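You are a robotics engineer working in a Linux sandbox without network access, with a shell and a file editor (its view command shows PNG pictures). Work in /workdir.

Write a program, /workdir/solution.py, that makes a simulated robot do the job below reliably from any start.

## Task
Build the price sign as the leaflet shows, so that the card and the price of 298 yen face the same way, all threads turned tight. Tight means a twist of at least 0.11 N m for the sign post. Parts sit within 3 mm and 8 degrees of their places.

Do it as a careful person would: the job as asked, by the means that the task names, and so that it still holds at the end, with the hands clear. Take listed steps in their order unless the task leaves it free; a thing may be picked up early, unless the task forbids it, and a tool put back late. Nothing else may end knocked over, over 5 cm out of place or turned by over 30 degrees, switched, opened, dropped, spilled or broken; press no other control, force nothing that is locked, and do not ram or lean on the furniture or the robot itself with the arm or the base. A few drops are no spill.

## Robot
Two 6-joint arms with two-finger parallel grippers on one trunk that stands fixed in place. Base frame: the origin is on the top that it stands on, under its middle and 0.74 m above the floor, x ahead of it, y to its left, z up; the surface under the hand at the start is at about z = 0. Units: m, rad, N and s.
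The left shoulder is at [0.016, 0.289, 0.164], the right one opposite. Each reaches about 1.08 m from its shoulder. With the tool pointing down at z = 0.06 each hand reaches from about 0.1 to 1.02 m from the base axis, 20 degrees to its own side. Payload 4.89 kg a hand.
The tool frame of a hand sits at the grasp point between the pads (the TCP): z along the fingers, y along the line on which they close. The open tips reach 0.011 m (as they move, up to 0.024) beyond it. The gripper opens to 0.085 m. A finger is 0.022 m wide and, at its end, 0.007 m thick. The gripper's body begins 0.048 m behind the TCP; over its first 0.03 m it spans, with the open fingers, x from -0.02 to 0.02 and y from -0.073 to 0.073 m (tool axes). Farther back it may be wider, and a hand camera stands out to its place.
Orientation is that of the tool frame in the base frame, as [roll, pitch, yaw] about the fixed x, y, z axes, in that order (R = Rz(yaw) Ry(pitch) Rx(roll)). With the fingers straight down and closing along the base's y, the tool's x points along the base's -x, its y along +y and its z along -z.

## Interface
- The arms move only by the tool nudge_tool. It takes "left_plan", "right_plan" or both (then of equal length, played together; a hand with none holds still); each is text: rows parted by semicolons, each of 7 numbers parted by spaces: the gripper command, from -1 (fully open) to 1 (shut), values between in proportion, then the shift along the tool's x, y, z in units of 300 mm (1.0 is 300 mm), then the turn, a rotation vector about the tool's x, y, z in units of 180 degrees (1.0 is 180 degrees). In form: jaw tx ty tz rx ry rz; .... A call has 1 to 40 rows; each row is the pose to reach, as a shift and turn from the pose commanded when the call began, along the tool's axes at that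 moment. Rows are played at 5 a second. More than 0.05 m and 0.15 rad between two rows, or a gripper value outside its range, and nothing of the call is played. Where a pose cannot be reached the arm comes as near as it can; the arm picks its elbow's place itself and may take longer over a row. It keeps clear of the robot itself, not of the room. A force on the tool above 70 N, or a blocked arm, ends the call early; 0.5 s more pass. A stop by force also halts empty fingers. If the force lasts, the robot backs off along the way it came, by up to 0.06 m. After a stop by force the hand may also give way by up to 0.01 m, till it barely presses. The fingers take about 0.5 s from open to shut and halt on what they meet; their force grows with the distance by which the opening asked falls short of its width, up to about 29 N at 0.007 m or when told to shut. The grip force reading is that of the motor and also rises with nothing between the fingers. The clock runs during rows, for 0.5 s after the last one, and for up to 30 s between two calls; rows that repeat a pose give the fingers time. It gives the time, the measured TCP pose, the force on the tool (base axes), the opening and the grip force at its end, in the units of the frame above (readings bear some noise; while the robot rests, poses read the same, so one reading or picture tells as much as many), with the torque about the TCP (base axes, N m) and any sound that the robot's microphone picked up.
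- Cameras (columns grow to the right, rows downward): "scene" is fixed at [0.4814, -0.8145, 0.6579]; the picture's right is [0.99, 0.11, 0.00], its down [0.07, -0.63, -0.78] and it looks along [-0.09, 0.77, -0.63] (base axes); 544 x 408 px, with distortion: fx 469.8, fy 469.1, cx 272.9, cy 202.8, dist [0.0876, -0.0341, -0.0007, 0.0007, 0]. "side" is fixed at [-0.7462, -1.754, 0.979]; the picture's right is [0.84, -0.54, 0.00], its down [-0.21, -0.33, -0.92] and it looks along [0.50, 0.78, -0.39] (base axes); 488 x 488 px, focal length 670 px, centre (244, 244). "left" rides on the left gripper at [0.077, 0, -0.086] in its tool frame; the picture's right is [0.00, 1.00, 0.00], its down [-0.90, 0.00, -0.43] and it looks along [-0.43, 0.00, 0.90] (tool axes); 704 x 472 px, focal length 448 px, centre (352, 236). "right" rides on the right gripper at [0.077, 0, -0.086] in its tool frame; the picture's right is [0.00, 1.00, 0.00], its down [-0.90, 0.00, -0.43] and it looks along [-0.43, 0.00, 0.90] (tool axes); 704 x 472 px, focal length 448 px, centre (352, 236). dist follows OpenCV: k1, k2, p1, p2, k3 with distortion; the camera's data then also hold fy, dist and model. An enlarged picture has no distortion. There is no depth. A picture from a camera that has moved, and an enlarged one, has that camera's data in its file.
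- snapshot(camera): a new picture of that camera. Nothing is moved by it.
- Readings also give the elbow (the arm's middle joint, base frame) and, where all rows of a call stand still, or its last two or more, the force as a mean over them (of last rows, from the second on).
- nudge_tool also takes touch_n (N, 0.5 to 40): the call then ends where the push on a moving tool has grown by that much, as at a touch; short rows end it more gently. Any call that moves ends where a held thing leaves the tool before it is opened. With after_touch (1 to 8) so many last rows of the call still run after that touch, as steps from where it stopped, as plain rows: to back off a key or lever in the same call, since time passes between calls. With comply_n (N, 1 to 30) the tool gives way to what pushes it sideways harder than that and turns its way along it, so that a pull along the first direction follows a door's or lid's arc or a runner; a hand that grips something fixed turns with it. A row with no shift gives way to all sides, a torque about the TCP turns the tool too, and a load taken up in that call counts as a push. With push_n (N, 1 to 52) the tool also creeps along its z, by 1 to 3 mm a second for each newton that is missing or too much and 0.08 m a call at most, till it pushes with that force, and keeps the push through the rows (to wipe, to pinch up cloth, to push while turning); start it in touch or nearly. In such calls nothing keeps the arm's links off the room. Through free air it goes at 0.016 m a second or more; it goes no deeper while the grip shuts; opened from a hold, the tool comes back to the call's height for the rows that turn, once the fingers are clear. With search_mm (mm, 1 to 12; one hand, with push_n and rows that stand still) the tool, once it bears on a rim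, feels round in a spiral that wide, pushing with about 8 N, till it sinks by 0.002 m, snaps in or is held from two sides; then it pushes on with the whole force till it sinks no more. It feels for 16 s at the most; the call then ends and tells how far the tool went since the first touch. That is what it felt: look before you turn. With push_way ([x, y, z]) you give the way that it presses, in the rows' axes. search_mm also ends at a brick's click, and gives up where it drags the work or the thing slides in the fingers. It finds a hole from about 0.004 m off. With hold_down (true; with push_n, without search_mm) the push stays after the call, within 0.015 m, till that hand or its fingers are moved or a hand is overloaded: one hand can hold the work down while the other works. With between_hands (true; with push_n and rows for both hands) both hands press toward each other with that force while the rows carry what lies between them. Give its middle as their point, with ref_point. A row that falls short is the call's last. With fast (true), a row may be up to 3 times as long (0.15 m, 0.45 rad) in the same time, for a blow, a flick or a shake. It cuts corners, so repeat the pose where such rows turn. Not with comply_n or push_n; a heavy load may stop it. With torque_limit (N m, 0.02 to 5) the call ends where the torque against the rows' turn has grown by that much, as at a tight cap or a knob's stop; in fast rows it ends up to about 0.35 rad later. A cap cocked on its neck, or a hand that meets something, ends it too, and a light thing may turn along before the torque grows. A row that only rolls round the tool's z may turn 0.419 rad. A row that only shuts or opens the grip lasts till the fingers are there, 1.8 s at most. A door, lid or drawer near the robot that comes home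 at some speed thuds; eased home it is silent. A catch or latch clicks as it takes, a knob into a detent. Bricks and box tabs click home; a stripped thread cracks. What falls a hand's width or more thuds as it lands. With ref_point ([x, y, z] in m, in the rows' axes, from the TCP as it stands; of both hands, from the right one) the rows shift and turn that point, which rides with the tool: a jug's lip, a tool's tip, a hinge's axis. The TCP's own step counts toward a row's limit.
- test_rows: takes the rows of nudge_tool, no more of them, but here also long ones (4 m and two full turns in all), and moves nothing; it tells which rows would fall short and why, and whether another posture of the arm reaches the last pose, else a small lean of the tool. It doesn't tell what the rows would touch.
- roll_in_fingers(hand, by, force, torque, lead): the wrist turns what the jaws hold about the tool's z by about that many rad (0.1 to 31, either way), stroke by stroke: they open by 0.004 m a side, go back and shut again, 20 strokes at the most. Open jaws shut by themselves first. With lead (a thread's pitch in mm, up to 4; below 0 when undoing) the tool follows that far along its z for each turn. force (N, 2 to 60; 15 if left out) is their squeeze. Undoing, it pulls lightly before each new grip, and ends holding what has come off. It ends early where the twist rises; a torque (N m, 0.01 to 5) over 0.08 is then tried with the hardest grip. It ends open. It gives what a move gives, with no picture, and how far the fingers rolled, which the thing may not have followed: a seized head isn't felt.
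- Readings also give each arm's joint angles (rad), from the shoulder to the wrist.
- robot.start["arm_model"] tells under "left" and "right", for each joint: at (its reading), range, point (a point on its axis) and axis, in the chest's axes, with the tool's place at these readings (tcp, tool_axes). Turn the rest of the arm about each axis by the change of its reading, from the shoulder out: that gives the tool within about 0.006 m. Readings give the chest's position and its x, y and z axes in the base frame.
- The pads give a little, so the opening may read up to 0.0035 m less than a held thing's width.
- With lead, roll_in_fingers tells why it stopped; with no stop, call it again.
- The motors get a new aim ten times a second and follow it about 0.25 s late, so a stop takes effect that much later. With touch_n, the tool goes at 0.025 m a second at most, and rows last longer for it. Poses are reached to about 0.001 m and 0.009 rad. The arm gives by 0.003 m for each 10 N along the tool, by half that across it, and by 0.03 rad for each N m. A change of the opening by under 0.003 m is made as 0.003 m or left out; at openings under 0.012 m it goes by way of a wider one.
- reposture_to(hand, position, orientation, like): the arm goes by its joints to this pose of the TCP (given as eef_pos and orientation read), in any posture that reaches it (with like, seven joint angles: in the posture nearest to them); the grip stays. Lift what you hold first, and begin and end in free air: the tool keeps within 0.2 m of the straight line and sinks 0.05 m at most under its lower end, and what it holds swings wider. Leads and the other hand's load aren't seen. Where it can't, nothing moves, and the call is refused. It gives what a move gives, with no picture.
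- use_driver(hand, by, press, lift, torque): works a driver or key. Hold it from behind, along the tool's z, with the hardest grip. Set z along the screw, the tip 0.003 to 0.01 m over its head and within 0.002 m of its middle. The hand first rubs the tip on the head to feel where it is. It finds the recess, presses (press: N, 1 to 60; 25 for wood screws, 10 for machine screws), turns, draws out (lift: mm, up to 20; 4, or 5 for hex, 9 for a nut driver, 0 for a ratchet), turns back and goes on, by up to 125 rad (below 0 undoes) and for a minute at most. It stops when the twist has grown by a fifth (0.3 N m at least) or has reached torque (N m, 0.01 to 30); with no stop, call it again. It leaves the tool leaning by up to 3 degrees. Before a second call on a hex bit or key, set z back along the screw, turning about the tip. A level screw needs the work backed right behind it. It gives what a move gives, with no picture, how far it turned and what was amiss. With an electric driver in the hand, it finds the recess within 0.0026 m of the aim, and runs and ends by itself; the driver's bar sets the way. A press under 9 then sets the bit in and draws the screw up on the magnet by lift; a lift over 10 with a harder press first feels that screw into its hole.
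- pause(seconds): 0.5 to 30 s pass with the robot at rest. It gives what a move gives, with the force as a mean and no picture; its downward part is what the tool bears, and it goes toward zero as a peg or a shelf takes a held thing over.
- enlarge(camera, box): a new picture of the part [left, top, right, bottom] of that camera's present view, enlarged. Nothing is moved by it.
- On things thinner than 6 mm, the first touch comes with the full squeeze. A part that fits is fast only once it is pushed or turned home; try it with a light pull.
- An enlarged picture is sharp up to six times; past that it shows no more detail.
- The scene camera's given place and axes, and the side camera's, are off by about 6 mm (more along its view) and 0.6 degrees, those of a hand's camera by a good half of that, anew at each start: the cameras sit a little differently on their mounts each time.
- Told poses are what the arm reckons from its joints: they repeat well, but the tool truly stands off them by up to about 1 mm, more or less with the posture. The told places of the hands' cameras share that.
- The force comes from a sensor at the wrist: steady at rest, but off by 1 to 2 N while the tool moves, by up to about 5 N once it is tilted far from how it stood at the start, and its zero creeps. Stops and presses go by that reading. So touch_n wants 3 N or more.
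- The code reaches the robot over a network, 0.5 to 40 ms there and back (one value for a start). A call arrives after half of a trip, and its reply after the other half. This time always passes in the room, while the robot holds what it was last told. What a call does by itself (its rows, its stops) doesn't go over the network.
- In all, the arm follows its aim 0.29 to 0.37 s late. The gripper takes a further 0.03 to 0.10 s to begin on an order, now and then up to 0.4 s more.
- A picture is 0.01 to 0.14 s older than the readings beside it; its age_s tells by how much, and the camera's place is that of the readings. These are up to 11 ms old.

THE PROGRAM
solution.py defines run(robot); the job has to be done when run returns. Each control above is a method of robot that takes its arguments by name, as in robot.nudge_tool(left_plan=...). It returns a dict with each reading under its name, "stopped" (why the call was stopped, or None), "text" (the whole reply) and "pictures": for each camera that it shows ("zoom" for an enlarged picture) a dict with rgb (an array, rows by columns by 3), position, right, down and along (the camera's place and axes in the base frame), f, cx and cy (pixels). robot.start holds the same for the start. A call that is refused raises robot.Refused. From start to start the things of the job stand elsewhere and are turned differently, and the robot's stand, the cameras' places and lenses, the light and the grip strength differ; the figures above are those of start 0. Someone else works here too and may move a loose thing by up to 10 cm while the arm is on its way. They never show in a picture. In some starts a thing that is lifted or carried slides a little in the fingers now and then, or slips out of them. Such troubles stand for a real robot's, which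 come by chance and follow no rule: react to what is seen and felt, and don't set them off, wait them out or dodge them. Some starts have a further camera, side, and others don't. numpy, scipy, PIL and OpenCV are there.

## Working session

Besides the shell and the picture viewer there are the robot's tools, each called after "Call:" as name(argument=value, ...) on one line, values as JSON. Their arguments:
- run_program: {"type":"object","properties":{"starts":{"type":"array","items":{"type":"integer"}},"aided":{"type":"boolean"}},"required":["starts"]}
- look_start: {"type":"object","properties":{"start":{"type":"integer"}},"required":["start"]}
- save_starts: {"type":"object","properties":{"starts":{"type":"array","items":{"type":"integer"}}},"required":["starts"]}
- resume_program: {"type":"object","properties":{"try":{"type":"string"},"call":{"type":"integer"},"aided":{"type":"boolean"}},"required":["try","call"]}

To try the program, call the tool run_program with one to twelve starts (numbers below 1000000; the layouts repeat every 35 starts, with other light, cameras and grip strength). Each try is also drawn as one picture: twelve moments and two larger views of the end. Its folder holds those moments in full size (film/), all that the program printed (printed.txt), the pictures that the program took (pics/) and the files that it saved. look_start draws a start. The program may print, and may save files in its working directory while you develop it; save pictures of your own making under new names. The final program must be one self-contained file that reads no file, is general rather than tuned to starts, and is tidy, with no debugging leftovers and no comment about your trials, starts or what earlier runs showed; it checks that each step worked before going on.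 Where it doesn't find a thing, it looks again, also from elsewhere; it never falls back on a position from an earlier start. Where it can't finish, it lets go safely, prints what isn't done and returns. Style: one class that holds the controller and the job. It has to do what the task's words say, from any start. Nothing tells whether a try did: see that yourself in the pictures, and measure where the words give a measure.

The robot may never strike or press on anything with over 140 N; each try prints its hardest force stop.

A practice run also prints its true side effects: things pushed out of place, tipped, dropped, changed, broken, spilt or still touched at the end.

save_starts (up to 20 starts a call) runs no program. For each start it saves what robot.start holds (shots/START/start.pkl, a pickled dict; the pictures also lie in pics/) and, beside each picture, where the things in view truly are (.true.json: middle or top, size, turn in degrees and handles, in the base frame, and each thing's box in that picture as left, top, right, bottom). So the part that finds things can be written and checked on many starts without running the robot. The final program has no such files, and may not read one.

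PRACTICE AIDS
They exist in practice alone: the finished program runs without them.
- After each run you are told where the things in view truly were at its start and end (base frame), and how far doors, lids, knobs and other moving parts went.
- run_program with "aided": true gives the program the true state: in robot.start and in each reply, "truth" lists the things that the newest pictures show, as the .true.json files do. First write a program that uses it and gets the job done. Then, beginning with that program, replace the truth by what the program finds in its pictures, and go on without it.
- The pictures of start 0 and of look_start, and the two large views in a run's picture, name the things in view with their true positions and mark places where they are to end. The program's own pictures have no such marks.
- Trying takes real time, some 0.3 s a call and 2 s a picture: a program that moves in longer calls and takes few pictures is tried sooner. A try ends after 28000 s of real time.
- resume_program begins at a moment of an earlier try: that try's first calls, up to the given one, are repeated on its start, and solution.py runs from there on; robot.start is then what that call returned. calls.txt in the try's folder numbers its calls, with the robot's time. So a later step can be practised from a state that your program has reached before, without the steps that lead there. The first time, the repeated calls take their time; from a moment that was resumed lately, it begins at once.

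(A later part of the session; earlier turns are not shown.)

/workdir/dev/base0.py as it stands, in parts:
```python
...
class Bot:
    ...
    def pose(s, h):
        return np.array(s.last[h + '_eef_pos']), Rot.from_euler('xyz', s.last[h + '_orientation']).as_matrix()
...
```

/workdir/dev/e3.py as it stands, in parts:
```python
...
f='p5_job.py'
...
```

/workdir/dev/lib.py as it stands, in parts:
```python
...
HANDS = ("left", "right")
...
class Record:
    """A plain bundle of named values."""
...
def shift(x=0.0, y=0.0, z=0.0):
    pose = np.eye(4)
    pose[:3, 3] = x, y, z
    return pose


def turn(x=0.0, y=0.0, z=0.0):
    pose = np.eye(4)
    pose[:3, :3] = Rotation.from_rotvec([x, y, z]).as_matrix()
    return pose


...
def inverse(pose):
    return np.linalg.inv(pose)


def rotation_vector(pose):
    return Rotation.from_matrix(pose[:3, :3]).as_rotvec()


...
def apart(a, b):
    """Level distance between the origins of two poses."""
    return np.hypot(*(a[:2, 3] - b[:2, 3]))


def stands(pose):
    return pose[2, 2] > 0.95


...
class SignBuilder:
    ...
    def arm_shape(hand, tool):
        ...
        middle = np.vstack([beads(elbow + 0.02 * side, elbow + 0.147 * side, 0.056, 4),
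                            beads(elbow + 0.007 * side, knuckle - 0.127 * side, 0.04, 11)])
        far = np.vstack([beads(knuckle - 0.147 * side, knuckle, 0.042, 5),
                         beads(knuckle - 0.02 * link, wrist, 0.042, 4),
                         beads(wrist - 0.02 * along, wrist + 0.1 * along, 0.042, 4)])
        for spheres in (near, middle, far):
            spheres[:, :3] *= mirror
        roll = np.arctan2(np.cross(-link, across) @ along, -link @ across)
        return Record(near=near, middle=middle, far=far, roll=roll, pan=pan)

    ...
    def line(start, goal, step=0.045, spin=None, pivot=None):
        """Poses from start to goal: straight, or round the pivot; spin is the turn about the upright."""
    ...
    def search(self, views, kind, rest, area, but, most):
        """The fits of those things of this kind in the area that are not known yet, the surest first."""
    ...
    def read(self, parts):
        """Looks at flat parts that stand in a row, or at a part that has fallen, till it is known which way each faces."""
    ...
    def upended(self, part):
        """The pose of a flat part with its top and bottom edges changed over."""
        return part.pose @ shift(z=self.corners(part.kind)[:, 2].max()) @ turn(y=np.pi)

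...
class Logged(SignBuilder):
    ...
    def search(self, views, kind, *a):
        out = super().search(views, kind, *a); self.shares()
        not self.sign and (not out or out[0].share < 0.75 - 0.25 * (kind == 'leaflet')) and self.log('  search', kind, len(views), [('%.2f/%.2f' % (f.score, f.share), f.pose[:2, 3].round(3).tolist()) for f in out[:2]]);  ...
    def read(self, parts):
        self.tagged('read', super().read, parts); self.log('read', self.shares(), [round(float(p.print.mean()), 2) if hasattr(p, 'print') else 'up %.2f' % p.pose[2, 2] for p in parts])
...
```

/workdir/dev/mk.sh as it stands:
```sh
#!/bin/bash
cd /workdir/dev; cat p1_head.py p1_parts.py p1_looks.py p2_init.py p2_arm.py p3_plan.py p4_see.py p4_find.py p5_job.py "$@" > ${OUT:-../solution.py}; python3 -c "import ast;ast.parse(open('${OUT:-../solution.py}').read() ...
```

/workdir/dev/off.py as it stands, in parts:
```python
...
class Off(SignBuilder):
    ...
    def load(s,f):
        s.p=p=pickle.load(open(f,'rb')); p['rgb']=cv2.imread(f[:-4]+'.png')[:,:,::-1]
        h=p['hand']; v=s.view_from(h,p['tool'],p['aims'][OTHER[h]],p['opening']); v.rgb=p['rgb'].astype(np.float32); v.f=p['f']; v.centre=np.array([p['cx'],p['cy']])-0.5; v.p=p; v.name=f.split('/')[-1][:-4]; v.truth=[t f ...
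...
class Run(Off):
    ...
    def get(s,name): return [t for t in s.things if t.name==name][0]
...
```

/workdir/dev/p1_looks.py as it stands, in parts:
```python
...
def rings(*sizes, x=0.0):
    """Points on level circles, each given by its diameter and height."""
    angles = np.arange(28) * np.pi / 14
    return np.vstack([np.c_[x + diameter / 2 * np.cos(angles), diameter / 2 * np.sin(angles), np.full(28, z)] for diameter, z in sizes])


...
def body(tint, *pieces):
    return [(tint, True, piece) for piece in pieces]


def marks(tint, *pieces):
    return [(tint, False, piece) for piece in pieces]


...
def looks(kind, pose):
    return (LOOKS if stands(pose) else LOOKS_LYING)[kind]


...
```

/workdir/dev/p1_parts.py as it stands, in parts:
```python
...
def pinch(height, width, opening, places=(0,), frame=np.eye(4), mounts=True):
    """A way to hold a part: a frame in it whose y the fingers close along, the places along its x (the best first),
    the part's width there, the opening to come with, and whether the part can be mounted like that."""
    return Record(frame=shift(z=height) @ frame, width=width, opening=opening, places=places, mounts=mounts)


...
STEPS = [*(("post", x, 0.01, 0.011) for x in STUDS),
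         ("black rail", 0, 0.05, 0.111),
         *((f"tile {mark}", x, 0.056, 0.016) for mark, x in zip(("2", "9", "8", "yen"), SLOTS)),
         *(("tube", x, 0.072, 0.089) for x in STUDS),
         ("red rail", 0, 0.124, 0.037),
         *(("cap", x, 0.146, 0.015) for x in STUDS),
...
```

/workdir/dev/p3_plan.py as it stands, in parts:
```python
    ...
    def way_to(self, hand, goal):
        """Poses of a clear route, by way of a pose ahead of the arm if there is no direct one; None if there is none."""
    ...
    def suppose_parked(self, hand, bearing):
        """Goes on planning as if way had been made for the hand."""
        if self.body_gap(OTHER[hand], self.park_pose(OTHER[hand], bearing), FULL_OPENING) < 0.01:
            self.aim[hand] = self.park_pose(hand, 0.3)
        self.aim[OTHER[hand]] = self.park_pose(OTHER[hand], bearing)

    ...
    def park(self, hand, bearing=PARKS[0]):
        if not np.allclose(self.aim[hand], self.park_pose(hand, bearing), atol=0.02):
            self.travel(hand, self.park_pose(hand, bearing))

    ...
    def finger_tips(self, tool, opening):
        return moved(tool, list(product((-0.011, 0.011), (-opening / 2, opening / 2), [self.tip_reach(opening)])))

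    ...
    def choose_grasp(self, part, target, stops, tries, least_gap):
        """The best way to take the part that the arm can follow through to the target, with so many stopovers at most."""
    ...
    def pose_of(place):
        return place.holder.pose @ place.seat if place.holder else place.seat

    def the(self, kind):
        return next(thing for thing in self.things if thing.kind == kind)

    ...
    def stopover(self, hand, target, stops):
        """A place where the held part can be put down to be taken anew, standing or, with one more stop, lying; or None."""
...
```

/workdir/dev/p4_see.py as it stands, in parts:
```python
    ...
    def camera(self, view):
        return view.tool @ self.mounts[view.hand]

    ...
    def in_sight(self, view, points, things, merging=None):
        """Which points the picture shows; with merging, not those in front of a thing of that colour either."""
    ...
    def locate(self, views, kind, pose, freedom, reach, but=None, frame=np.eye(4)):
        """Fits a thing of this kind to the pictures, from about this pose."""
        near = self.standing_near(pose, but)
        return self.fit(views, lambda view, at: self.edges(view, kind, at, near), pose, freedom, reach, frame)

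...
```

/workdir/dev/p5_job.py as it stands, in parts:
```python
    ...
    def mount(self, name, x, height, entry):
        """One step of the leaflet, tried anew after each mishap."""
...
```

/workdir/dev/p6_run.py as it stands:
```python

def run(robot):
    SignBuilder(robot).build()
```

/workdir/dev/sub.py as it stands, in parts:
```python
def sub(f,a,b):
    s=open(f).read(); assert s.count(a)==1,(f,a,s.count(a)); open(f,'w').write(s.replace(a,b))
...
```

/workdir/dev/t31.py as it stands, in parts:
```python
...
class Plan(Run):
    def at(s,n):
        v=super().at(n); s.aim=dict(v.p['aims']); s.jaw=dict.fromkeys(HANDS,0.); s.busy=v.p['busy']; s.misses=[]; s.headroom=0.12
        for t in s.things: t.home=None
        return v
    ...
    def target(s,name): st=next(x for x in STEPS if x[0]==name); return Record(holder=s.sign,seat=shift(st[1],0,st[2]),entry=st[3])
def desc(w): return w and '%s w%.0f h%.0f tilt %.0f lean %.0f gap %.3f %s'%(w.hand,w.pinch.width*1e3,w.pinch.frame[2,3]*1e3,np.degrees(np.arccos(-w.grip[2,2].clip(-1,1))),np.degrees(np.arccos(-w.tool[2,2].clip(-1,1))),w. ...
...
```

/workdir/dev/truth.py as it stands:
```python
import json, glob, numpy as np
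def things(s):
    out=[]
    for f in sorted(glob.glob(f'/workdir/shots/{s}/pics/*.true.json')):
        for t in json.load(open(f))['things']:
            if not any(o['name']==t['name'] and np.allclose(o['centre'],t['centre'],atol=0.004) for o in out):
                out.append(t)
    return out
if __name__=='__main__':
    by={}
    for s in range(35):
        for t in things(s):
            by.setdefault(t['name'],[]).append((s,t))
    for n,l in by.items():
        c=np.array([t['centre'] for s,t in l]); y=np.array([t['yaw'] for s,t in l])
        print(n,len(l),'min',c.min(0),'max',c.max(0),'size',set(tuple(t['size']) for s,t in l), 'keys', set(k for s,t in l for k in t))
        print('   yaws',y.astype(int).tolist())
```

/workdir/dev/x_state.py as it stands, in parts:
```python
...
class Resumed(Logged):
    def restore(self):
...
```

```bash
cd /workdir/dev; cat t48.py | head -30; ls -d ../runs/02[5-9]* ../runs/030* | sed 's/.*\///' | tr '\n' ' '
```

```text
from t31 import *
import collections
runs=sorted(glob.glob('/workdir/runs/028_*')+glob.glob('/workdir/runs/029_*')); runs=runs[int(sys.argv[1])::2]; C=collections.Counter(); rng=np.random.default_rng(0)
for run in runs:
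    r=Plan(run); ns=[int(f.split('/v')[-1][:3]) for f in r.files if 'card_look' in f]
    if not ns: continue
    v=r.at(ns[0]); r.held=dict.fromkeys(HANDS); p=r.get('card'); p.pinch=PINCHES['card'][0]; home=p.pose; p.holder=None; line=''
    for share,side in product((0.15,0.4,0.65),(1,-1)):
        at=home[:3,3]*(1-share)+share*r.sign.pose[:3,3]; yaw=heading(home)+share*wrapped(heading(r.sign.pose)-heading(home))
        for lift in (0.002,):
            p.pose=flat(*at[:2],lift,yaw)@turn(x=side*np.pi/2)
        pts=np.pad(moved(p.pose,r.corners('card',0.01)),((0,0),(0,1)))
        for k in range(12):
            if r.room_gap(pts,p)>0.002: break
            near=min((t for t in r.things if t is not p),key=lambda t:r.distance_to(t,pts[:,:3]).min())
            if near.kind in('card rack','tile rack') and k==0 and rng.random()<0.5: p.pose=shift(z=0.02)@p.pose
            else: p.pose=shift(*0.01*unit((pts[:,:3].mean(0)-near.pose[:3,3])*[1,1,0]))@p.pose
            pts=np.pad(moved(p.pose,r.corners('card',0.01)),((0,0),(0,1)))
        if r.room_gap(pts,p)<-0.001: line+=' -'; continue
        res=''
        for p.is_read in (True,False):
            try: r.carry_plan(p); res='ok' if p.is_read else 'other'; break
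            except Trouble: res='NO'
        if res=='NO': res+='(%.2f,%.2f)'%tuple(pts[:,:2].mean(0))
        C[side,res[:2]]+=1; line+=' '+res
    print(run[-12:],r.get('card rack').pose[:2,3],line,flush=True)
print(C)
025_start1 025_start11 025_start16 025_start20 025_start21 025_start23 025_start29 025_start30 025_start33 025_start34 025_start4 025_start6 026_start1 026_start13 026_start16 026_start2 026_start20 026_start30 026_start34 026_start4 026_start7 026_start9 027_start0 027_start10 027_start12 027_start15 027_start16 027_start18 027_start20 027_start30 027_start5 027_start8 028_start107 028_start108 028_start112 028_start114 028_start119 028_start122 028_start124 028_start127 028_start129 028_start131 028_start133 028_start136 029_start141 029_start142 029_start144 029_start146 029_start149 029_start151 029_start153 029_start155 029_start157 029_start160 029_start165 029_start172 030_start175 030_start178 030_start181 030_start184 030_start187 030_start190 030_start193 030_start196 
```

```bash
cd /workdir/dev; cat > t49.py <<'E'
from t31 import *
runs=sorted(glob.glob('/workdir/runs/028_*')+glob.glob('/workdir/runs/029_*')); runs=runs[int(sys.argv[1])::2]
for run in runs:
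    r=Plan(run); ns=[int(f.split('/v')[-1][:3]) for f in r.files if 'card_look' in f]
    if not ns: continue
    v=r.at(ns[0]); r.held=dict.fromkeys(HANDS); p=r.get('card'); T=r.target('card'); p.pose=r.upended(p); line=''; t=time.time()
    for k in range(5):
        demands = [(1, 8, 0)] * (not stands(p.pose)) + [(2, 16, -0.02), (np.inf, 16, -0.02)]
        w=next(filter(None,(r.choose_grasp(p,T,*d) for d in demands)),None)
        line+=' | '+str(desc(w))[:1]+(str(desc(w))[-30:] if w else '')
        if w is None or w.direct: break
        h=w.hand; r.suppose_parked(h,w.park); r.held[h],r.aim[h]=p,shift(z=0.03)@w.tool; p.grip,p.pinch=w.grip,w.pinch; r.busy=h
        pl=r.stopover(h,T,1) or r.stopover(h,None,1)
        if pl is None: line+=' NOPLACE'; break
        p.pose=r.pose_of(pl); r.held[h]=None; r.aim[h]=shift(z=0.05)@p.pose@inverse(p.grip); line+=' up%.0f'%p.pose[2,2]
    print(run[-3:],'%.0fs'%(time.time()-t),line.replace('lean','l').replace('gap','g').replace('tilt','t'),flush=True)
E
(timeout 550 python3 t49.py 0 > o0.txt 2>&1 &  timeout 550 python3 t49.py 1 > o1.txt 2>&1; wait); cat o0.txt o1.txt | cut -c1-170
```

```text
107 4s  | l25 t 144 l 36 g 0.034  up0 | llt 45 l 45 g 0.033 direct
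112 4s  | l25 t 144 l 36 g 0.034  up0 | llt 45 l 45 g 0.023 direct
119 7s  | l25 t 144 l 36 g 0.034  up-0 | llt 45 l 45 g 0.016 direct
124 3s  | l25 t 144 l 36 g 0.034  up-0 | llt 45 l 45 g 0.054 direct
129 4s  | r25 t 144 l 36 g 0.034  up0 | llt 45 l 45 g 0.054 direct
153 4s  | l25 t 144 l 36 g 0.034  up0 | llt 45 l 45 g 0.030 direct
157 3s  | l25 t 144 l 36 g 0.034  up-0 | llt 45 l 45 g 0.054 direct
165 4s  | l25 t 144 l 36 g 0.034  up-0 | llt 45 l 45 g 0.054 direct
108 5s  | l25 t 144 l 36 g 0.034  up-0 | llt 45 l 45 g 0.054 direct
114 4s  | l25 t 144 l 36 g 0.034  up-0 | llt 45 l 45 g 0.054 direct
122 3s  | l25 t 144 l 36 g 0.034  up-0 | llt 45 l 45 g 0.054 direct
127 5s  | l25 t 144 l 36 g 0.034  up-0 | llt 45 l 45 g 0.054 direct
136 3s  | l25 t 144 l 36 g 0.034  up-0 | llt 45 l 45 g 0.054 direct
142 4s  | l25 t 144 l 36 g 0.034  up0 | llt 45 l 45 g 0.033 direct
146 4s  | l25 t 144 l 36 g 0.034  up-0 | llt 45 l 45 g 0.054 direct
160 5s  | l25 t 144 l 36 g 0.034  up-0 | llt 45 l 45 g 0.019 direct
172 4s  | l25 t 144 l 36 g 0.034  up-0 | llt 45 l 45 g 0.054 direct
```

```bash
cd /workdir/dev; python3 - <<'E'
import pickle,base64
p=pickle.load(open('/workdir/runs/035_start209/v007_read.pkl','rb'))
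print([t for t in p['things'] if t['kind']=='card'][0]['pose'].round(3))
open('x_blob.py','w').write('STATES = %r\n'%{314.1:base64.b64encode(pickle.dumps({k:p[k] for k in ('mounts','greys','things','busy')})).decode()})
E
cat > x_diag.py <<'E'
class Diag(Resumed):
    def build(self):
        self.restore(); card = self.the('card'); card.is_read = True; self.todo = []; self.left = 0
        try: self.mount(*STEPS[-2])
        except Finished: pass
        for hand in HANDS: self.park(hand)
Logged = Diag
E
./mk.sh x_log.py x_drop.py x_card.py x_blob.py x_state.py x_diag.py
```

```text
[[-0.382 -0.924  0.     0.402]
 [ 0.924 -0.382  0.     0.399]
 [ 0.     0.     1.     0.006]
 [ 0.     0.     0.     1.   ]]
```

Call:
resume_program(try="035_start209", call=121, aided=true)

```text
start 209: the program ran to its end; ended at 367 s after 25 calls; force stops 0; side effects: none; picture: runs/038_start209/film.png
truly, at the start (base frame, m): spacer tube middle [0.114, -0.01, 0.026], turned -172.0 degrees; red end cap middle [0.298, -0.056, 0.013], turned 83.0 degrees; spacer tube middle [0.416, -0.315, 0.026], turned -115.0 degrees; red end cap middle [0.23, -0.235, 0.013], turned -45.0 degrees; black price rail middle [0.053, 0.191, 0.011], turned 9.0 degrees; red card rail middle [0.217, 0.106, 0.011], turned -97.0 degrees; yen tile middle [0.265, 0.497, 0.034], turned -85.0 degrees; eight tile middle [0.273, 0.398, 0.034], turned -85.0 degrees; two tile middle [0.277, 0.348, 0.034], turned -85.0 degrees; nine tile middle [0.281, 0.298, 0.034], turned -85.0 degrees; croquette card middle [0.4, 0.406, 0.051], turned -67.0 degrees; orange offer flag middle [0.368, -0.327, 0.033], turned -74.0 degrees; sign post middle [0.318, -0.124, 0.088], turned 89.0 degrees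; sign post middle [0.317, -0.204, 0.088], turned 89.0 degrees; price sign leaflet middle [0.589, -0.09, 0.133], turned -90.0 degrees; card rack middle [0.401, 0.406, 0.01], turned -67.0 degrees
truly, at the end (base frame, m): spacer tube middle [0.416, -0.315, 0.026], turned -115.0 degrees; red end cap middle [0.23, -0.235, 0.013], turned -45.0 degrees; black price rail middle [0.053, 0.191, 0.011], turned 9.0 degrees; red card rail middle [0.217, 0.106, 0.011], turned -97.0 degrees; eight tile middle [0.271, 0.397, 0.034], turned -85.0 degrees; two tile middle [0.275, 0.348, 0.034], turned -85.0 degrees; nine tile middle [0.279, 0.298, 0.034], turned -85.0 degrees; croquette card middle [0.403, 0.398, 0.051], turned 112.0 degrees; orange offer flag middle [0.368, -0.327, 0.033], turned -74.0 degrees; sign post middle [0.317, -0.204, 0.088], turned 89.0 degrees; tasting cup middle [0.294, -0.68, 0.025], turned 90.0 degrees; tasting cup middle [0.376, -0.68, 0.025], turned 90.0 degrees; tasting cup middle [0.212, -0.68, 0.025], turned 90.0 degrees; clay teapot middle [0.143, -0.807, 0.032], turned 0.0 degrees; tea tray leaflet middle [0.589, -0.88, 0.133], turned -90.0 degrees
```

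```bash
cd /workdir/dev; sed -i "s/card.is_read = True;/card.is_read = True; self.place(card, self.upended(card));/" x_diag.py; ./mk.sh x_log.py x_drop.py x_card.py x_blob.py x_state.py x_diag.py
```

```text
(no output)
```

Call:
resume_program(try="035_start209", call=121, aided=true)

```text
start 209: the program ran to its end; ended at 417 s after 44 calls; force stops 0; side effects: none; picture: runs/039_start209/film.png
truly, at the start (base frame, m): spacer tube middle [0.114, -0.01, 0.026], turned -172.0 degrees; red end cap middle [0.298, -0.056, 0.013], turned 83.0 degrees; spacer tube middle [0.416, -0.315, 0.026], turned -115.0 degrees; red end cap middle [0.23, -0.235, 0.013], turned -45.0 degrees; black price rail middle [0.053, 0.191, 0.011], turned 9.0 degrees; red card rail middle [0.217, 0.106, 0.011], turned -97.0 degrees; yen tile middle [0.265, 0.497, 0.034], turned -85.0 degrees; eight tile middle [0.273, 0.398, 0.034], turned -85.0 degrees; two tile middle [0.277, 0.348, 0.034], turned -85.0 degrees; nine tile middle [0.281, 0.298, 0.034], turned -85.0 degrees; croquette card middle [0.4, 0.406, 0.051], turned -67.0 degrees; orange offer flag middle [0.368, -0.327, 0.033], turned -74.0 degrees; sign post middle [0.318, -0.124, 0.088], turned 89.0 degrees; sign post middle [0.317, -0.204, 0.088], turned 89.0 degrees; price sign leaflet middle [0.589, -0.09, 0.133], turned -90.0 degrees; card rack middle [0.401, 0.406, 0.01], turned -67.0 degrees
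truly, at the end (base frame, m): spacer tube middle [0.114, -0.01, 0.026], turned -172.0 degrees; red end cap middle [0.298, -0.056, 0.013], turned 83.0 degrees; spacer tube middle [0.416, -0.315, 0.026], turned -115.0 degrees; red end cap middle [0.23, -0.235, 0.013], turned -45.0 degrees; black price rail middle [0.053, 0.191, 0.011], turned 9.0 degrees; red card rail middle [0.217, 0.106, 0.011], turned -97.0 degrees; yen tile middle [0.263, 0.497, 0.034], turned -85.0 degrees; eight tile middle [0.271, 0.397, 0.034], turned -85.0 degrees; two tile middle [0.275, 0.348, 0.034], turned -85.0 degrees; nine tile middle [0.279, 0.298, 0.034], turned -85.0 degrees; croquette card middle [0.402, 0.399, 0.051], turned -68.0 degrees; sign post middle [0.318, -0.124, 0.088], turned 89.0 degrees; sign post middle [0.317, -0.204, 0.088], turned 89.0 degrees; tasting cup middle [0.294, -0.68, 0.025], turned 90.0 degrees; tasting cup middle [0.376, -0.68, 0.025], turned 90.0 degrees; tasting cup middle [0.212, -0.68, 0.025], turned 90.0 degrees
```

```bash
cd /workdir/runs; cut -c1-150 $(ls -d 039*)/log.txt
```

```text
314 c0 v-1 grasp card left tilt 144 w4 lean 36 gap 0.033 ASIDE
320 c2 v0   look ok 1.00/100 0.35/100 0.68/100 [0.5 -0.1] true-est [0.5 -0.5 0.0] tilt 180
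323 c4 v1   look ok 1.00/62 0.56/59 0.29/59 [0.9 -0.2] true-est [-0.4 -0.3 0.0] tilt 180
340 c11 v3   confirm card rack ok 1.00/47 w1.00 doubt [0.2 0.3] [0.7 0.5] true-est [-0.1 -0.3 0.0] tilt 0
348 c14 v4   side 0.85/134 [0.0 -1.2] 0.0deg true-est [-1.2 0.0 0.9] tilt 90
362 c19 v4   lowered 5 left 1.1 
365 c21 v4 grasp card left tilt 45 w4 lean 45 gap 0.054 direct
371 c23 v5   look ok 1.00/138 0.24/104 0.22/108 [-0.0 0.0] true-est [0.0 0.2 -1.1] tilt 90
374 c25 v6   look ok 0.10/106 0.25/106 0.22/105 [0.0 1.2] true-est [0.0 -1.1 0.0] tilt 90
379 c28 v6 RECOVERED true-est [-29.2 -0.5 0.5] tilt 90
386 c31 v8   confirm card rack ok 0.95/56 w0.86 doubt [0.2 0.1] [0.3 -0.3] true-est [-0.6 0.6 -0.0] tilt 0
394 c35 v9   side 0.66/191 [-0.2 0.5] 0.3deg true-est [0.2 -0.2 -0.6] tilt 0
410 c41 v9   lowered 5 left 0.8 
417 c44 v9 DONE cpu 7
```

```bash
cd /workdir/dev; OUT=lib.py ./mk.sh x_log.py; ./mk.sh p6_run.py; cat > tidy.py <<'E'
import ast,re,collections
src=open('/workdir/solution.py').read(); tree=ast.parse(src)
words=collections.Counter(re.findall(r'[A-Za-z_]\w*',src))
names=[n.name for n in ast.walk(tree) if isinstance(n,(ast.FunctionDef,ast.ClassDef))]
for n in tree.body:
    if isinstance(n,ast.Assign): names+=[x.id for t in n.targets for x in ast.walk(t) if isinstance(x,ast.Name)]
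    if isinstance(n,(ast.Import,ast.ImportFrom)): names+=[a.asname or a.name for a in n.names]
print('unused',[n for n in names if words[n]<2])
for f in ast.walk(tree):
    if isinstance(f,ast.FunctionDef):
        st={x.id for x in ast.walk(f) if isinstance(x,ast.Name) and isinstance(x.ctx,ast.Store)}|{a.arg for a in f.args.args}
        ld={x.id for x in ast.walk(f) if isinstance(x,ast.Name) and isinstance(x.ctx,ast.Load)}
        u=st-ld-{'_','self'}
        if u: print(f.name,u)
attrs={x.attr for x in ast.walk(tree) if isinstance(x,ast.Attribute) and isinstance(x.ctx,ast.Store)}|{k.arg for c in ast.walk(tree) if isinstance(c,ast.Call) and getattr(c.func,'id','')=='Record' for k in c.keywords if k.arg}
ld={x.attr for x in ast.walk(tree) if isinstance(x,ast.Attribute) and isinstance(x.ctx,ast.Load)}
print('attrs never read',attrs-ld)
lines=src.splitlines(); print(len(lines),'lines; longest',max(map(len,lines)),'over 140:',sum(len(l)>140 for l in lines),'over 120:',sum(len(l)>120 for l in lines))
print([l.strip()[:80] for l in lines if re.search(r'truth|open\(|start \d|trial|debug',l)])
E
python3 tidy.py; cat dry.py | head -20; (timeout 500 python3 dry.py 0 5 > o0.txt 2>&1 & timeout 500 python3 dry.py 16 29 > o1.txt 2>&1; wait); tail -n 4 o0.txt o1.txt | cut -c1-200
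```

```text
unused ['run']
attrs never read {'pan'}
1930 lines; longest 154 over 140: 13 over 120: 94
[]
"""Kinematic dry run of the planner on the saved layouts."""
import sys,time,pickle,os; sys.path[:0]=['/workdir/dev']
from lib import *
import lib
from truth import things
FOOT=pickle.load(open('/workdir/dev/foot.pkl','rb'))
class Dry(SignBuilder):
    def __init__(s,st):
        s.st=st; s.reading=pickle.load(open(f'/workdir/shots/{st}/start.pkl','rb'))
        s.aim={h:SignBuilder.tool(s,h) for h in HANDS}; s.tool=lambda h:s.aim[h]
        super().__init__(Record(start=s.reading,Refused=KeyError)); s.t=0; s.notes=[]; lib.print=lambda m:"is built" in m or s.notes.append("!"+m); s.swing=0
    def opening(s,h): return s.held[h].pinch.width if s.held[h] else (1-s.jaw[h])/2*FULL_OPENING
    def play(s,h,poses,**o):
        s.t+=len(poses)*0.2+0.6; s.aim[h]=poses[-1]
        if s.held[h]: s.held[h].pose=s.aim[h]@s.held[h].grip
    def lower(s,h,goal,f): s.play(h,[shift(z=0.004*(s.held[h].kind=='post' and abs(goal[2,3]-0.01)<1e-4))@goal@inverse(s.held[h].grip)]); return 0
    def picture(s,h,window=None): return s.view_from(h,s.aim[h],s.aim[OTHER[h]],0.085)
    def look_at_part(s,*a): return True
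    confirm=straighten=read=check_seat=run_down=seek=look_at_part
    def on_card(s,view,goal,*a): return goal
==> o0.txt <==
5 ok cpu 21 black rail:l54 ASIDE

==> o1.txt <==
29 ok cpu 178 !black rail: the black rail sits too far askew in the fingers; !black rail: no hand gets at the black rail; !Giving up: the black rail could not be mounted.; !Not done: black rail, tile 
```

```bash
cd /workdir/dev; sed -n 20,60p dry.py; for f in dryc_29.txt dryd_29.txt dryd_0.txt o1.txt; do echo $f; cut -c1-300 $f; done; ls -la dry*; grep -E "black rail|BUILT|TROUBLE" ../runs/025_start29/log.txt | head -12 | cut -c1-140
```

```text
    def on_card(s,view,goal,*a): return goal
    def look_at_load(s,v,h):
        p=s.held[h]
        if s.swing and p.kind in RAILS and not hasattr(p,'swung'): P=shift(z=0.016); p.grip=p.grip@P@turn(y=s.swing)@inverse(P); p.swung=1; p.pose=s.aim[h]@p.grip
        return p.kind not in (*RAILS,'card')
    def locate_with_load(s,v,h,f,r): return Record(share=1.0*(f[2]==0),pose=h.pose)
    def find_load(s,*a): s.sided=True; return Record(share=0)
    def second_look(s,h,*a):
        s.sided=False; super().second_look(h,*a)
        if not s.sided: s.notes.append('noside '+s.held[h].name)
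    def mean_twist(s,*a): s.tw=getattr(s,'tw',0)+0.3; return s.tw
    def sleeve_grip(s,post):
        h,b,tool=super().sleeve_grip(post); g=min(s.work_gap(h,s.about(post,-a)@tool,0.045,s.park_pose(OTHER[h],b),post) for a in (0,0.3,0.6))
        if g<0.003: s.notes.append('sleeve %.3f'%g)
        return h,b,tool
    def survey(s):
        for h in HANDS: s.aim[h]=s.park_pose(h,-0.9)
        L=[t for t in map(true_thing,things(s.st)) if t]; T={t.name:t for t in L}
        s.sign=s.add('foot',FOOT.get(s.st,flat(0.33,0.03,0,-np.pi/2))); s.headroom=0.12
        rack=s.add('tile rack',T['tile 8'].pose@shift(z=-0.006)); cr=s.add('card rack',T['card'].pose@shift(z=-0.006))
        posts=[t for t in L if t.kind=='post']; d=posts[1].pose[:2,3]-posts[0].pose[:2,3]
        pb=s.add('peg block',flat(*(posts[0].pose[:2,3]+d/2),0,np.arctan2(d[1],d[0])))
        for t in L:
            if t.kind in ('post','tube','cap','flag','leaflet',*RAILS): s.add(t.kind,t.pose,pb if t.kind=='post' else None,0.014)
        for x,m in zip(RACK_SLOTS,["yen","5","8","2","9"]): s.add('tile',rack.pose@shift(x,0,0.006),rack,0.014).name='tile '+m
        s.add('card',cr.pose@shift(z=0.006),cr,0.014)
    def why(s,w,part):
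        g=part.pose@inverse(w.grip); h=w.hand; o=w.pinch.opening; out=[]
        for nm,t in (('at',g),('up',shift(z=0.03)@g),('off',s.stand_off(g))):
            a=s.arm_shape(h,t); gr=s.hand_shape(t,o); sp=np.vstack([gr,a.far]); ot=s.park_pose(OTHER[h],w.park); b=s.arm_shape(OTHER[h],ot); mv=np.vstack([a.near[9:],a.middle,a.far,gr]); H=sp[:,2]-sp[:,3]
            out+=[(s.gap_between(sp,a.near)-0.033,nm+'-self'),(s.gap_between(gr[-3:],a.middle)-0.01,nm+'-cam'),(s.gap_between(mv,TRUNK)-0.01,nm+'-trunk'),(s.gap_between(mv,np.vstack([b.near,b.middle,b.far]))-0.05,nm+'-other'),(H[FINGER_BEADS:].min()-0.008,nm+'-table')]
            out+=[((s.distance_to(x,sp[:,:3])-sp[:,3]).min()-0.003-0.012*(x.kind=='leaflet'),nm+'-'+x.name) for x in s.things if x is not part]
        return min(out)[1]
    def choose_grasp(s,part,goal,stops,tries,least):
        w=super().choose_grasp(part,goal,stops,tries,least)
        if tries<4 or not w: return w
        tl=np.degrees(np.arccos(-w.grip[2,2].clip(-1,1)))
        if not w.direct or w.gap<0.001 or w.park<-2: s.notes.append('%s:%s%.0f%s%s'%(part.name,w.hand[0]+'B'*(w.park<-2),tl,'' if w.direct else ' ASIDE',' gap %.3f %s'%(w.gap,s.why(w,part)) if w.gap<0.001 else ''))
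        return w
if __name__=='__main__':
  for st in map(int,sys.argv[2:]):
dryc_29.txt
29 FAIL the post could not be mounted cpu 17 !the post does not go into its place
1 ok cpu 28 tile 2:rB12; tile 9:rB0; tile 8:rB36 ASIDE
dryd_29.txt
29 ok cpu 27 cap:lB0; cap:lB12
12 ok cpu 26 cap:lB0
15 ok cpu 23 black rail:rB0; cap:lB12
18 ok cpu 25 
dryd_0.txt
0 ok cpu 23 flag:lB0
5 ok cpu 20 black rail:l54 ASIDE
8 ok cpu 32 black rail:rB0; cap:lB0; flag:lB0
10 ok cpu 26 
o1.txt
29 ok cpu 178 !black rail: the black rail sits too far askew in the fingers; !black rail: no hand gets at the black rail; !Giving up: the black rail could not be mounted.; !Not done: black rail, tile 2, tile 9, tile 8, tile yen, tube, tube, red rail, cap, cap, card, flag.
-rw-r--r-- 1 agent agent 4529 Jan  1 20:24 dry.py
-rw-r--r-- 1 agent agent  334 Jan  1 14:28 dry_0.txt
-rw-r--r-- 1 agent agent  325 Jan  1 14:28 dry_12.txt
-rw-r--r-- 1 agent agent  225 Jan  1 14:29 dry_24.txt
-rw-r--r-- 1 agent agent  575 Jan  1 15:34 dryb_1.txt
-rw-r--r-- 1 agent agent  646 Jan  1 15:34 dryb_17.txt
-rw-r--r-- 1 agent agent   47 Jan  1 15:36 dryc_16.txt
-rw-r--r-- 1 agent agent  137 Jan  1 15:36 dryc_29.txt
-rw-r--r-- 1 agent agent  114 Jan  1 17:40 dryd_0.txt
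-rw-r--r-- 1 agent agent  104 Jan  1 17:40 dryd_29.txt
381 c130 v25 grasp black rail left tilt 0 w17 lean 0 gap 0.025 direct
436 c152 v30   SEAT black rail 0.95/34 [0.1 0.2 -0.3] true-est [0.0 0.5 0.0] tilt 0
```

```bash
cd /workdir/dev; sed -i 's/return Record(near=near, middle=middle, far=far, roll=roll, pan=pan)/return Record(near=near, middle=middle, far=far, roll=roll)/' p2_arm.py; grep -n "\.pan" p*.py x_*.py dry.py; OUT=lib.py ./mk.sh x_log.py; (timeout 500 python3 dry.py 0 0 1 8 12 > o0.txt 2>&1 & timeout 500 python3 dry.py 0 16 29 15 34 > o1.txt 2>&1; wait); cat o0.txt o1.txt | cut -c1-200; ./mk.sh p6_run.py; awk 'length>140{print FILENAME": "FNR": "length}' p*.py
```

```text
0 ok cpu 24 flag:lB0
1 ok cpu 24 tile 2:rB12; tile 9:rB0; tile 8:rB36 ASIDE; tile 8:rB12
8 ok cpu 29 black rail:rB0; cap:lB0; flag:lB0
12 ok cpu 24 cap:lB0
16 ok cpu 22 red rail:lB0
29 ok cpu 27 cap:lB0; cap:lB12
15 ok cpu 22 black rail:rB0; cap:lB12
34 ok cpu 26 tile 2:rB0; tile 8:rB12; cap:l0 gap 0.001 up-red rail; cap:lB0
p1_looks.py: 71: 145
p1_looks.py: 100: 145
p3_plan.py: 205: 145
p3_plan.py: 264: 143
p3_plan.py: 292: 143
p4_find.py: 30: 144
p4_find.py: 80: 154
p4_find.py: 81: 145
p4_find.py: 123: 141
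p4_see.py: 203: 146
p5_job.py: 120: 144
p5_job.py: 195: 143
p5_job.py: 403: 151
```

```bash
cd /workdir/dev; awk 'length>136{print FILENAME":"FNR":"$0}' p*.py
```

```text
p1_looks.py:41:    "tube": marks("shiny", rings((0.022, 0.052))) + marks("dark", rings((0.0126, 0.052))) + body("any", rings((0.022, 0), (0.022, 0.052))),
p1_looks.py:71:          "tile": resting("tile", *(turn(*slope) @ ON_ITS_BACK for slope in ((0, 0), (0.55, 0), (0, 0.55), (1.1, 0), (0, 1.2), (0, np.pi / 2))))}
p1_looks.py:74:          for kind, half, ways in (("tile", 0.018, [(0.0185 * np.cos(2 * angle), angle) for angle in np.radians([10, 21, 33, 45, 57, 68])]),
p1_looks.py:100:PRINTS = {kind: np.stack(np.meshgrid(np.linspace(-half, half, 25), -front, np.linspace(top, bottom, 33), indexing="ij"), -1)[:, 0].swapaxes(0, 1)
p1_parts.py:40:    "tile": [pinch(0.037, 0.005, 0.022), pinch(0.019, 0.005, 0.022, mounts=False), pinch(0.028, 0.056, 0.068, frame=ENDWISE, mounts=False),
p3_plan.py:205:                        bite.max() < -0.001 or self.finger_tips(tool, hold.opening)[:, 2].min() < -0.001 or part.kind == "post" and hold.mounts):
p3_plan.py:213:                        ways.append(Record(hand=hand, tool=tool, grip=inverse(drawn_back), pinch=hold, mounts=hold.mounts and place == 0,
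p3_plan.py:263:        return [Record(**{**vars(slot), "seat": slot.seat @ turn(z=yaw) @ rest}) for slot in slots for yaw in (0, np.pi) for rest in rests
p3_plan.py:264:                if all(apart(other.pose, self.pose_of(slot)) > 0.02 for other in self.things if other.kind == part.kind and other is not part)]
p3_plan.py:292:            roomy = (place for place in places if self.placing(hand, part, part, self.pose_of(place), [0])[1] > (0 if place.holder else 0.008))
p4_find.py:30:        pieces = [moved(rest, corners) - middle for name, is_body, corners in looks(kind, rest) if name == tint and is_body or corners is first]
p4_find.py:80:                rating = 3 * self.in_sight(view, points, [thing for thing in self.things if thing is not but]).mean() + min(ray @ facing, 0.75) - distance
p4_find.py:81:                rating -= 0.1 * apart(tool, self.aim[hand]) + 0.6 * any(np.linalg.norm(self.camera(view)[:3, 3] - eye) < 0.12 for view in before)
p4_find.py:123:        self.things.append(Record(kind=kind, name=kind, pose=pose, holder=holder, seat=seat, home=home, grip=None, pinch=None, is_read=True))
p4_see.py:203:        fit = max((self.locate(views, part.kind, pose @ slot @ turn(x=lean) @ inverse(slot), (0.002, 0.0007, 0, 0.02, 0, 0.02), 0.004, part, slot)
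p5_job.py:120:        poses = next(filter(None, (self.way_to(other, option.tool) for option in sorted(options, key=lambda option: -option.rating)[:6])), None)
p5_job.py:195:            alone, paired = (self.body_gap(hand, tool, CLAMP_OPENING, other) for other in (self.park_pose(OTHER[hand], PARKS[-1]), other_tool))
p5_job.py:403:            return min(gap, 0.012) + 0.002 * (hand == self.busy) + 0.001 * bearing - 0.003 * np.abs(rotation_vector(inverse(tool) @ self.aim[hand])[2])
```

```bash
cd /workdir/dev; cp ../solution.py before.txt; python3 - <<'E'
from sub import *
sub('p1_looks.py','''marks("dark", rings((0.0126, 0.052))) + body("any", rings((0.022, 0), (0.022, 0.052))),''','''marks("dark", rings((0.0126, 0.052)))
    + body("any", rings((0.022, 0), (0.022, 0.052))),''')
sub('p1_looks.py','''ON_ITS_BACK for slope in ((0, 0), (0.55, 0), (0, 0.55),''','''ON_ITS_BACK
                                    for slope in ((0, 0), (0.55, 0), (0, 0.55),''')
sub('p1_looks.py','''          for kind, half, ways in (("tile", 0.018, [(0.0185 * np.cos(2 * angle), angle) for angle in np.radians([10, 21, 33, 45, 57, 68])]),
                                   ("card",''','''          for kind, half, ways in (
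              ("tile", 0.018, [(0.0185 * np.cos(2 * angle), angle) for angle in np.radians([10, 21, 33, 45, 57, 68])]),
              ("card",''')
sub('p1_looks.py','''PRINTS = {kind: np.stack(np.meshgrid(np.linspace(-half, half, 25), -front, np.linspace(top, bottom, 33), indexing="ij"), -1)[:, 0].swapaxes(0, 1)''','''PRINTS = {kind: np.array([[(x, -front, z) for x in np.linspace(-half, half, 25)] for z in np.linspace(top, bottom, 33)])''')
sub('p1_parts.py','''pinch(0.019, 0.005, 0.022, mounts=False), pinch(0.028,''','''pinch(0.019, 0.005, 0.022, mounts=False),
             pinch(0.028,''')
sub('p3_plan.py','''                        bite.max() < -0.001 or self.finger_tips(tool, hold.opening)[:, 2].min() < -0.001 or part.kind == "post" and hold.mounts):''','''                        bite.max() < -0.001 or self.finger_tips(tool, hold.opening)[:, 2].min() < -0.001
                        or part.kind == "post" and hold.mounts):''')
sub('p3_plan.py','''pinch=hold, mounts=hold.mounts and place == 0,
''','''pinch=hold,
                                           mounts=hold.mounts and place == 0,
''')
sub('p3_plan.py','''        return [Record(**{**vars(slot), "seat": slot.seat @ turn(z=yaw) @ rest}) for slot in slots for yaw in (0, np.pi) for rest in rests
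                if all(apart(other.pose, self.pose_of(slot)) > 0.02 for other in self.things if other.kind == part.kind and other is not part)]''','''        others = [other for other in self.things if other.kind == part.kind and other is not part]
        return [Record(**{**vars(slot), "seat": slot.seat @ turn(z=yaw) @ rest}) for slot, yaw, rest in product(slots, (0, np.pi), rests)
                if all(apart(other.pose, self.pose_of(slot)) > 0.02 for other in others)]''')
sub('p3_plan.py','''            roomy = (place for place in places if self''','''            roomy = (place for place in places
                     if self''')
sub('p4_find.py','''in looks(kind, rest) if name == tint''','''in looks(kind, rest)
                  if name == tint''')
sub('p4_find.py','''                rating = 3 * self.in_sight(view, points, [thing for thing in self.things if thing is not but]).mean() + min(ray @ facing, 0.75) - distance
                rating -= 0.1 * apart(tool, self.aim[hand]) + 0.6 * any(np.linalg.norm(self.camera(view)[:3, 3] - eye) < 0.12 for view in before)
''','''                seen = self.in_sight(view, points, [thing for thing in self.things if thing is not but]).mean()
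                is_stale = any(np.linalg.norm(self.camera(view)[:3, 3] - eye) < 0.12 for view in before)
                rating = 3 * seen + min(ray @ facing, 0.75) - distance - 0.1 * apart(tool, self.aim[hand]) - 0.6 * is_stale
''')
sub('p4_find.py','''seat=seat, home=home, grip=None,''','''seat=seat, home=home,
                                  grip=None,''')
sub('p4_see.py','''        fit = max((self.locate(views, part.kind, pose @ slot @ turn(x=lean) @ inverse(slot), (0.002, 0.0007, 0, 0.02, 0, 0.02), 0.004, part, slot)
''','''        freedom = 0.002, 0.0007, 0, 0.02, 0, 0.02
        fit = max((self.locate(views, part.kind, pose @ slot @ turn(x=lean) @ inverse(slot), freedom, 0.004, part, slot)
''')
sub('p5_job.py','''        poses = next(filter(None, (self.way_to(other, option.tool) for option in sorted(options, key=lambda option: -option.rating)[:6])), None)
''','''        options.sort(key=lambda option: -option.rating)
        poses = next(filter(None, (self.way_to(other, option.tool) for option in options[:6])), None)
''')
sub('p5_job.py','''CLAMP_OPENING, other) for other in (self.park_pose''','''CLAMP_OPENING, other)
                             for other in (self.park_pose''')
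sub('p5_job.py','''            return min(gap, 0.012) + 0.002 * (hand == self.busy) + 0.001 * bearing - 0.003 * np.abs(rotation_vector(inverse(tool) @ self.aim[hand])[2])
''','''            roll = rotation_vector(inverse(tool) @ self.aim[hand])[2]
            return min(gap, 0.012) + 0.002 * (hand == self.busy) + 0.001 * bearing - 0.003 * abs(roll)
''')
E
./mk.sh p6_run.py; OUT=lib.py ./mk.sh x_log.py; python3 tidy.py; python3 - <<'E'
import numpy as np
a={};b={}
exec(open('before.txt').read(),a); exec(open('../solution.py').read(),b)
print([k for k in a['PRINTS'] if not np.allclose(a['PRINTS'][k],b['PRINTS'][k])], all(np.allclose(a[n][k],b[n][k]) for n in ('FALLEN','COCKED') for k in a[n]), len(b['LOOKS']['tube']))
E
timeout 300 python3 dry.py 0 1 29
```

```text
unused ['run']
attrs never read set()
1945 lines; longest 137 over 140: 0 over 120: 77
[]
[] True 3
1 ok cpu 24 tile 2:rB12; tile 9:rB0; tile 8:rB36 ASIDE; tile 8:rB12
29 ok cpu 27 cap:lB0; cap:lB12
```

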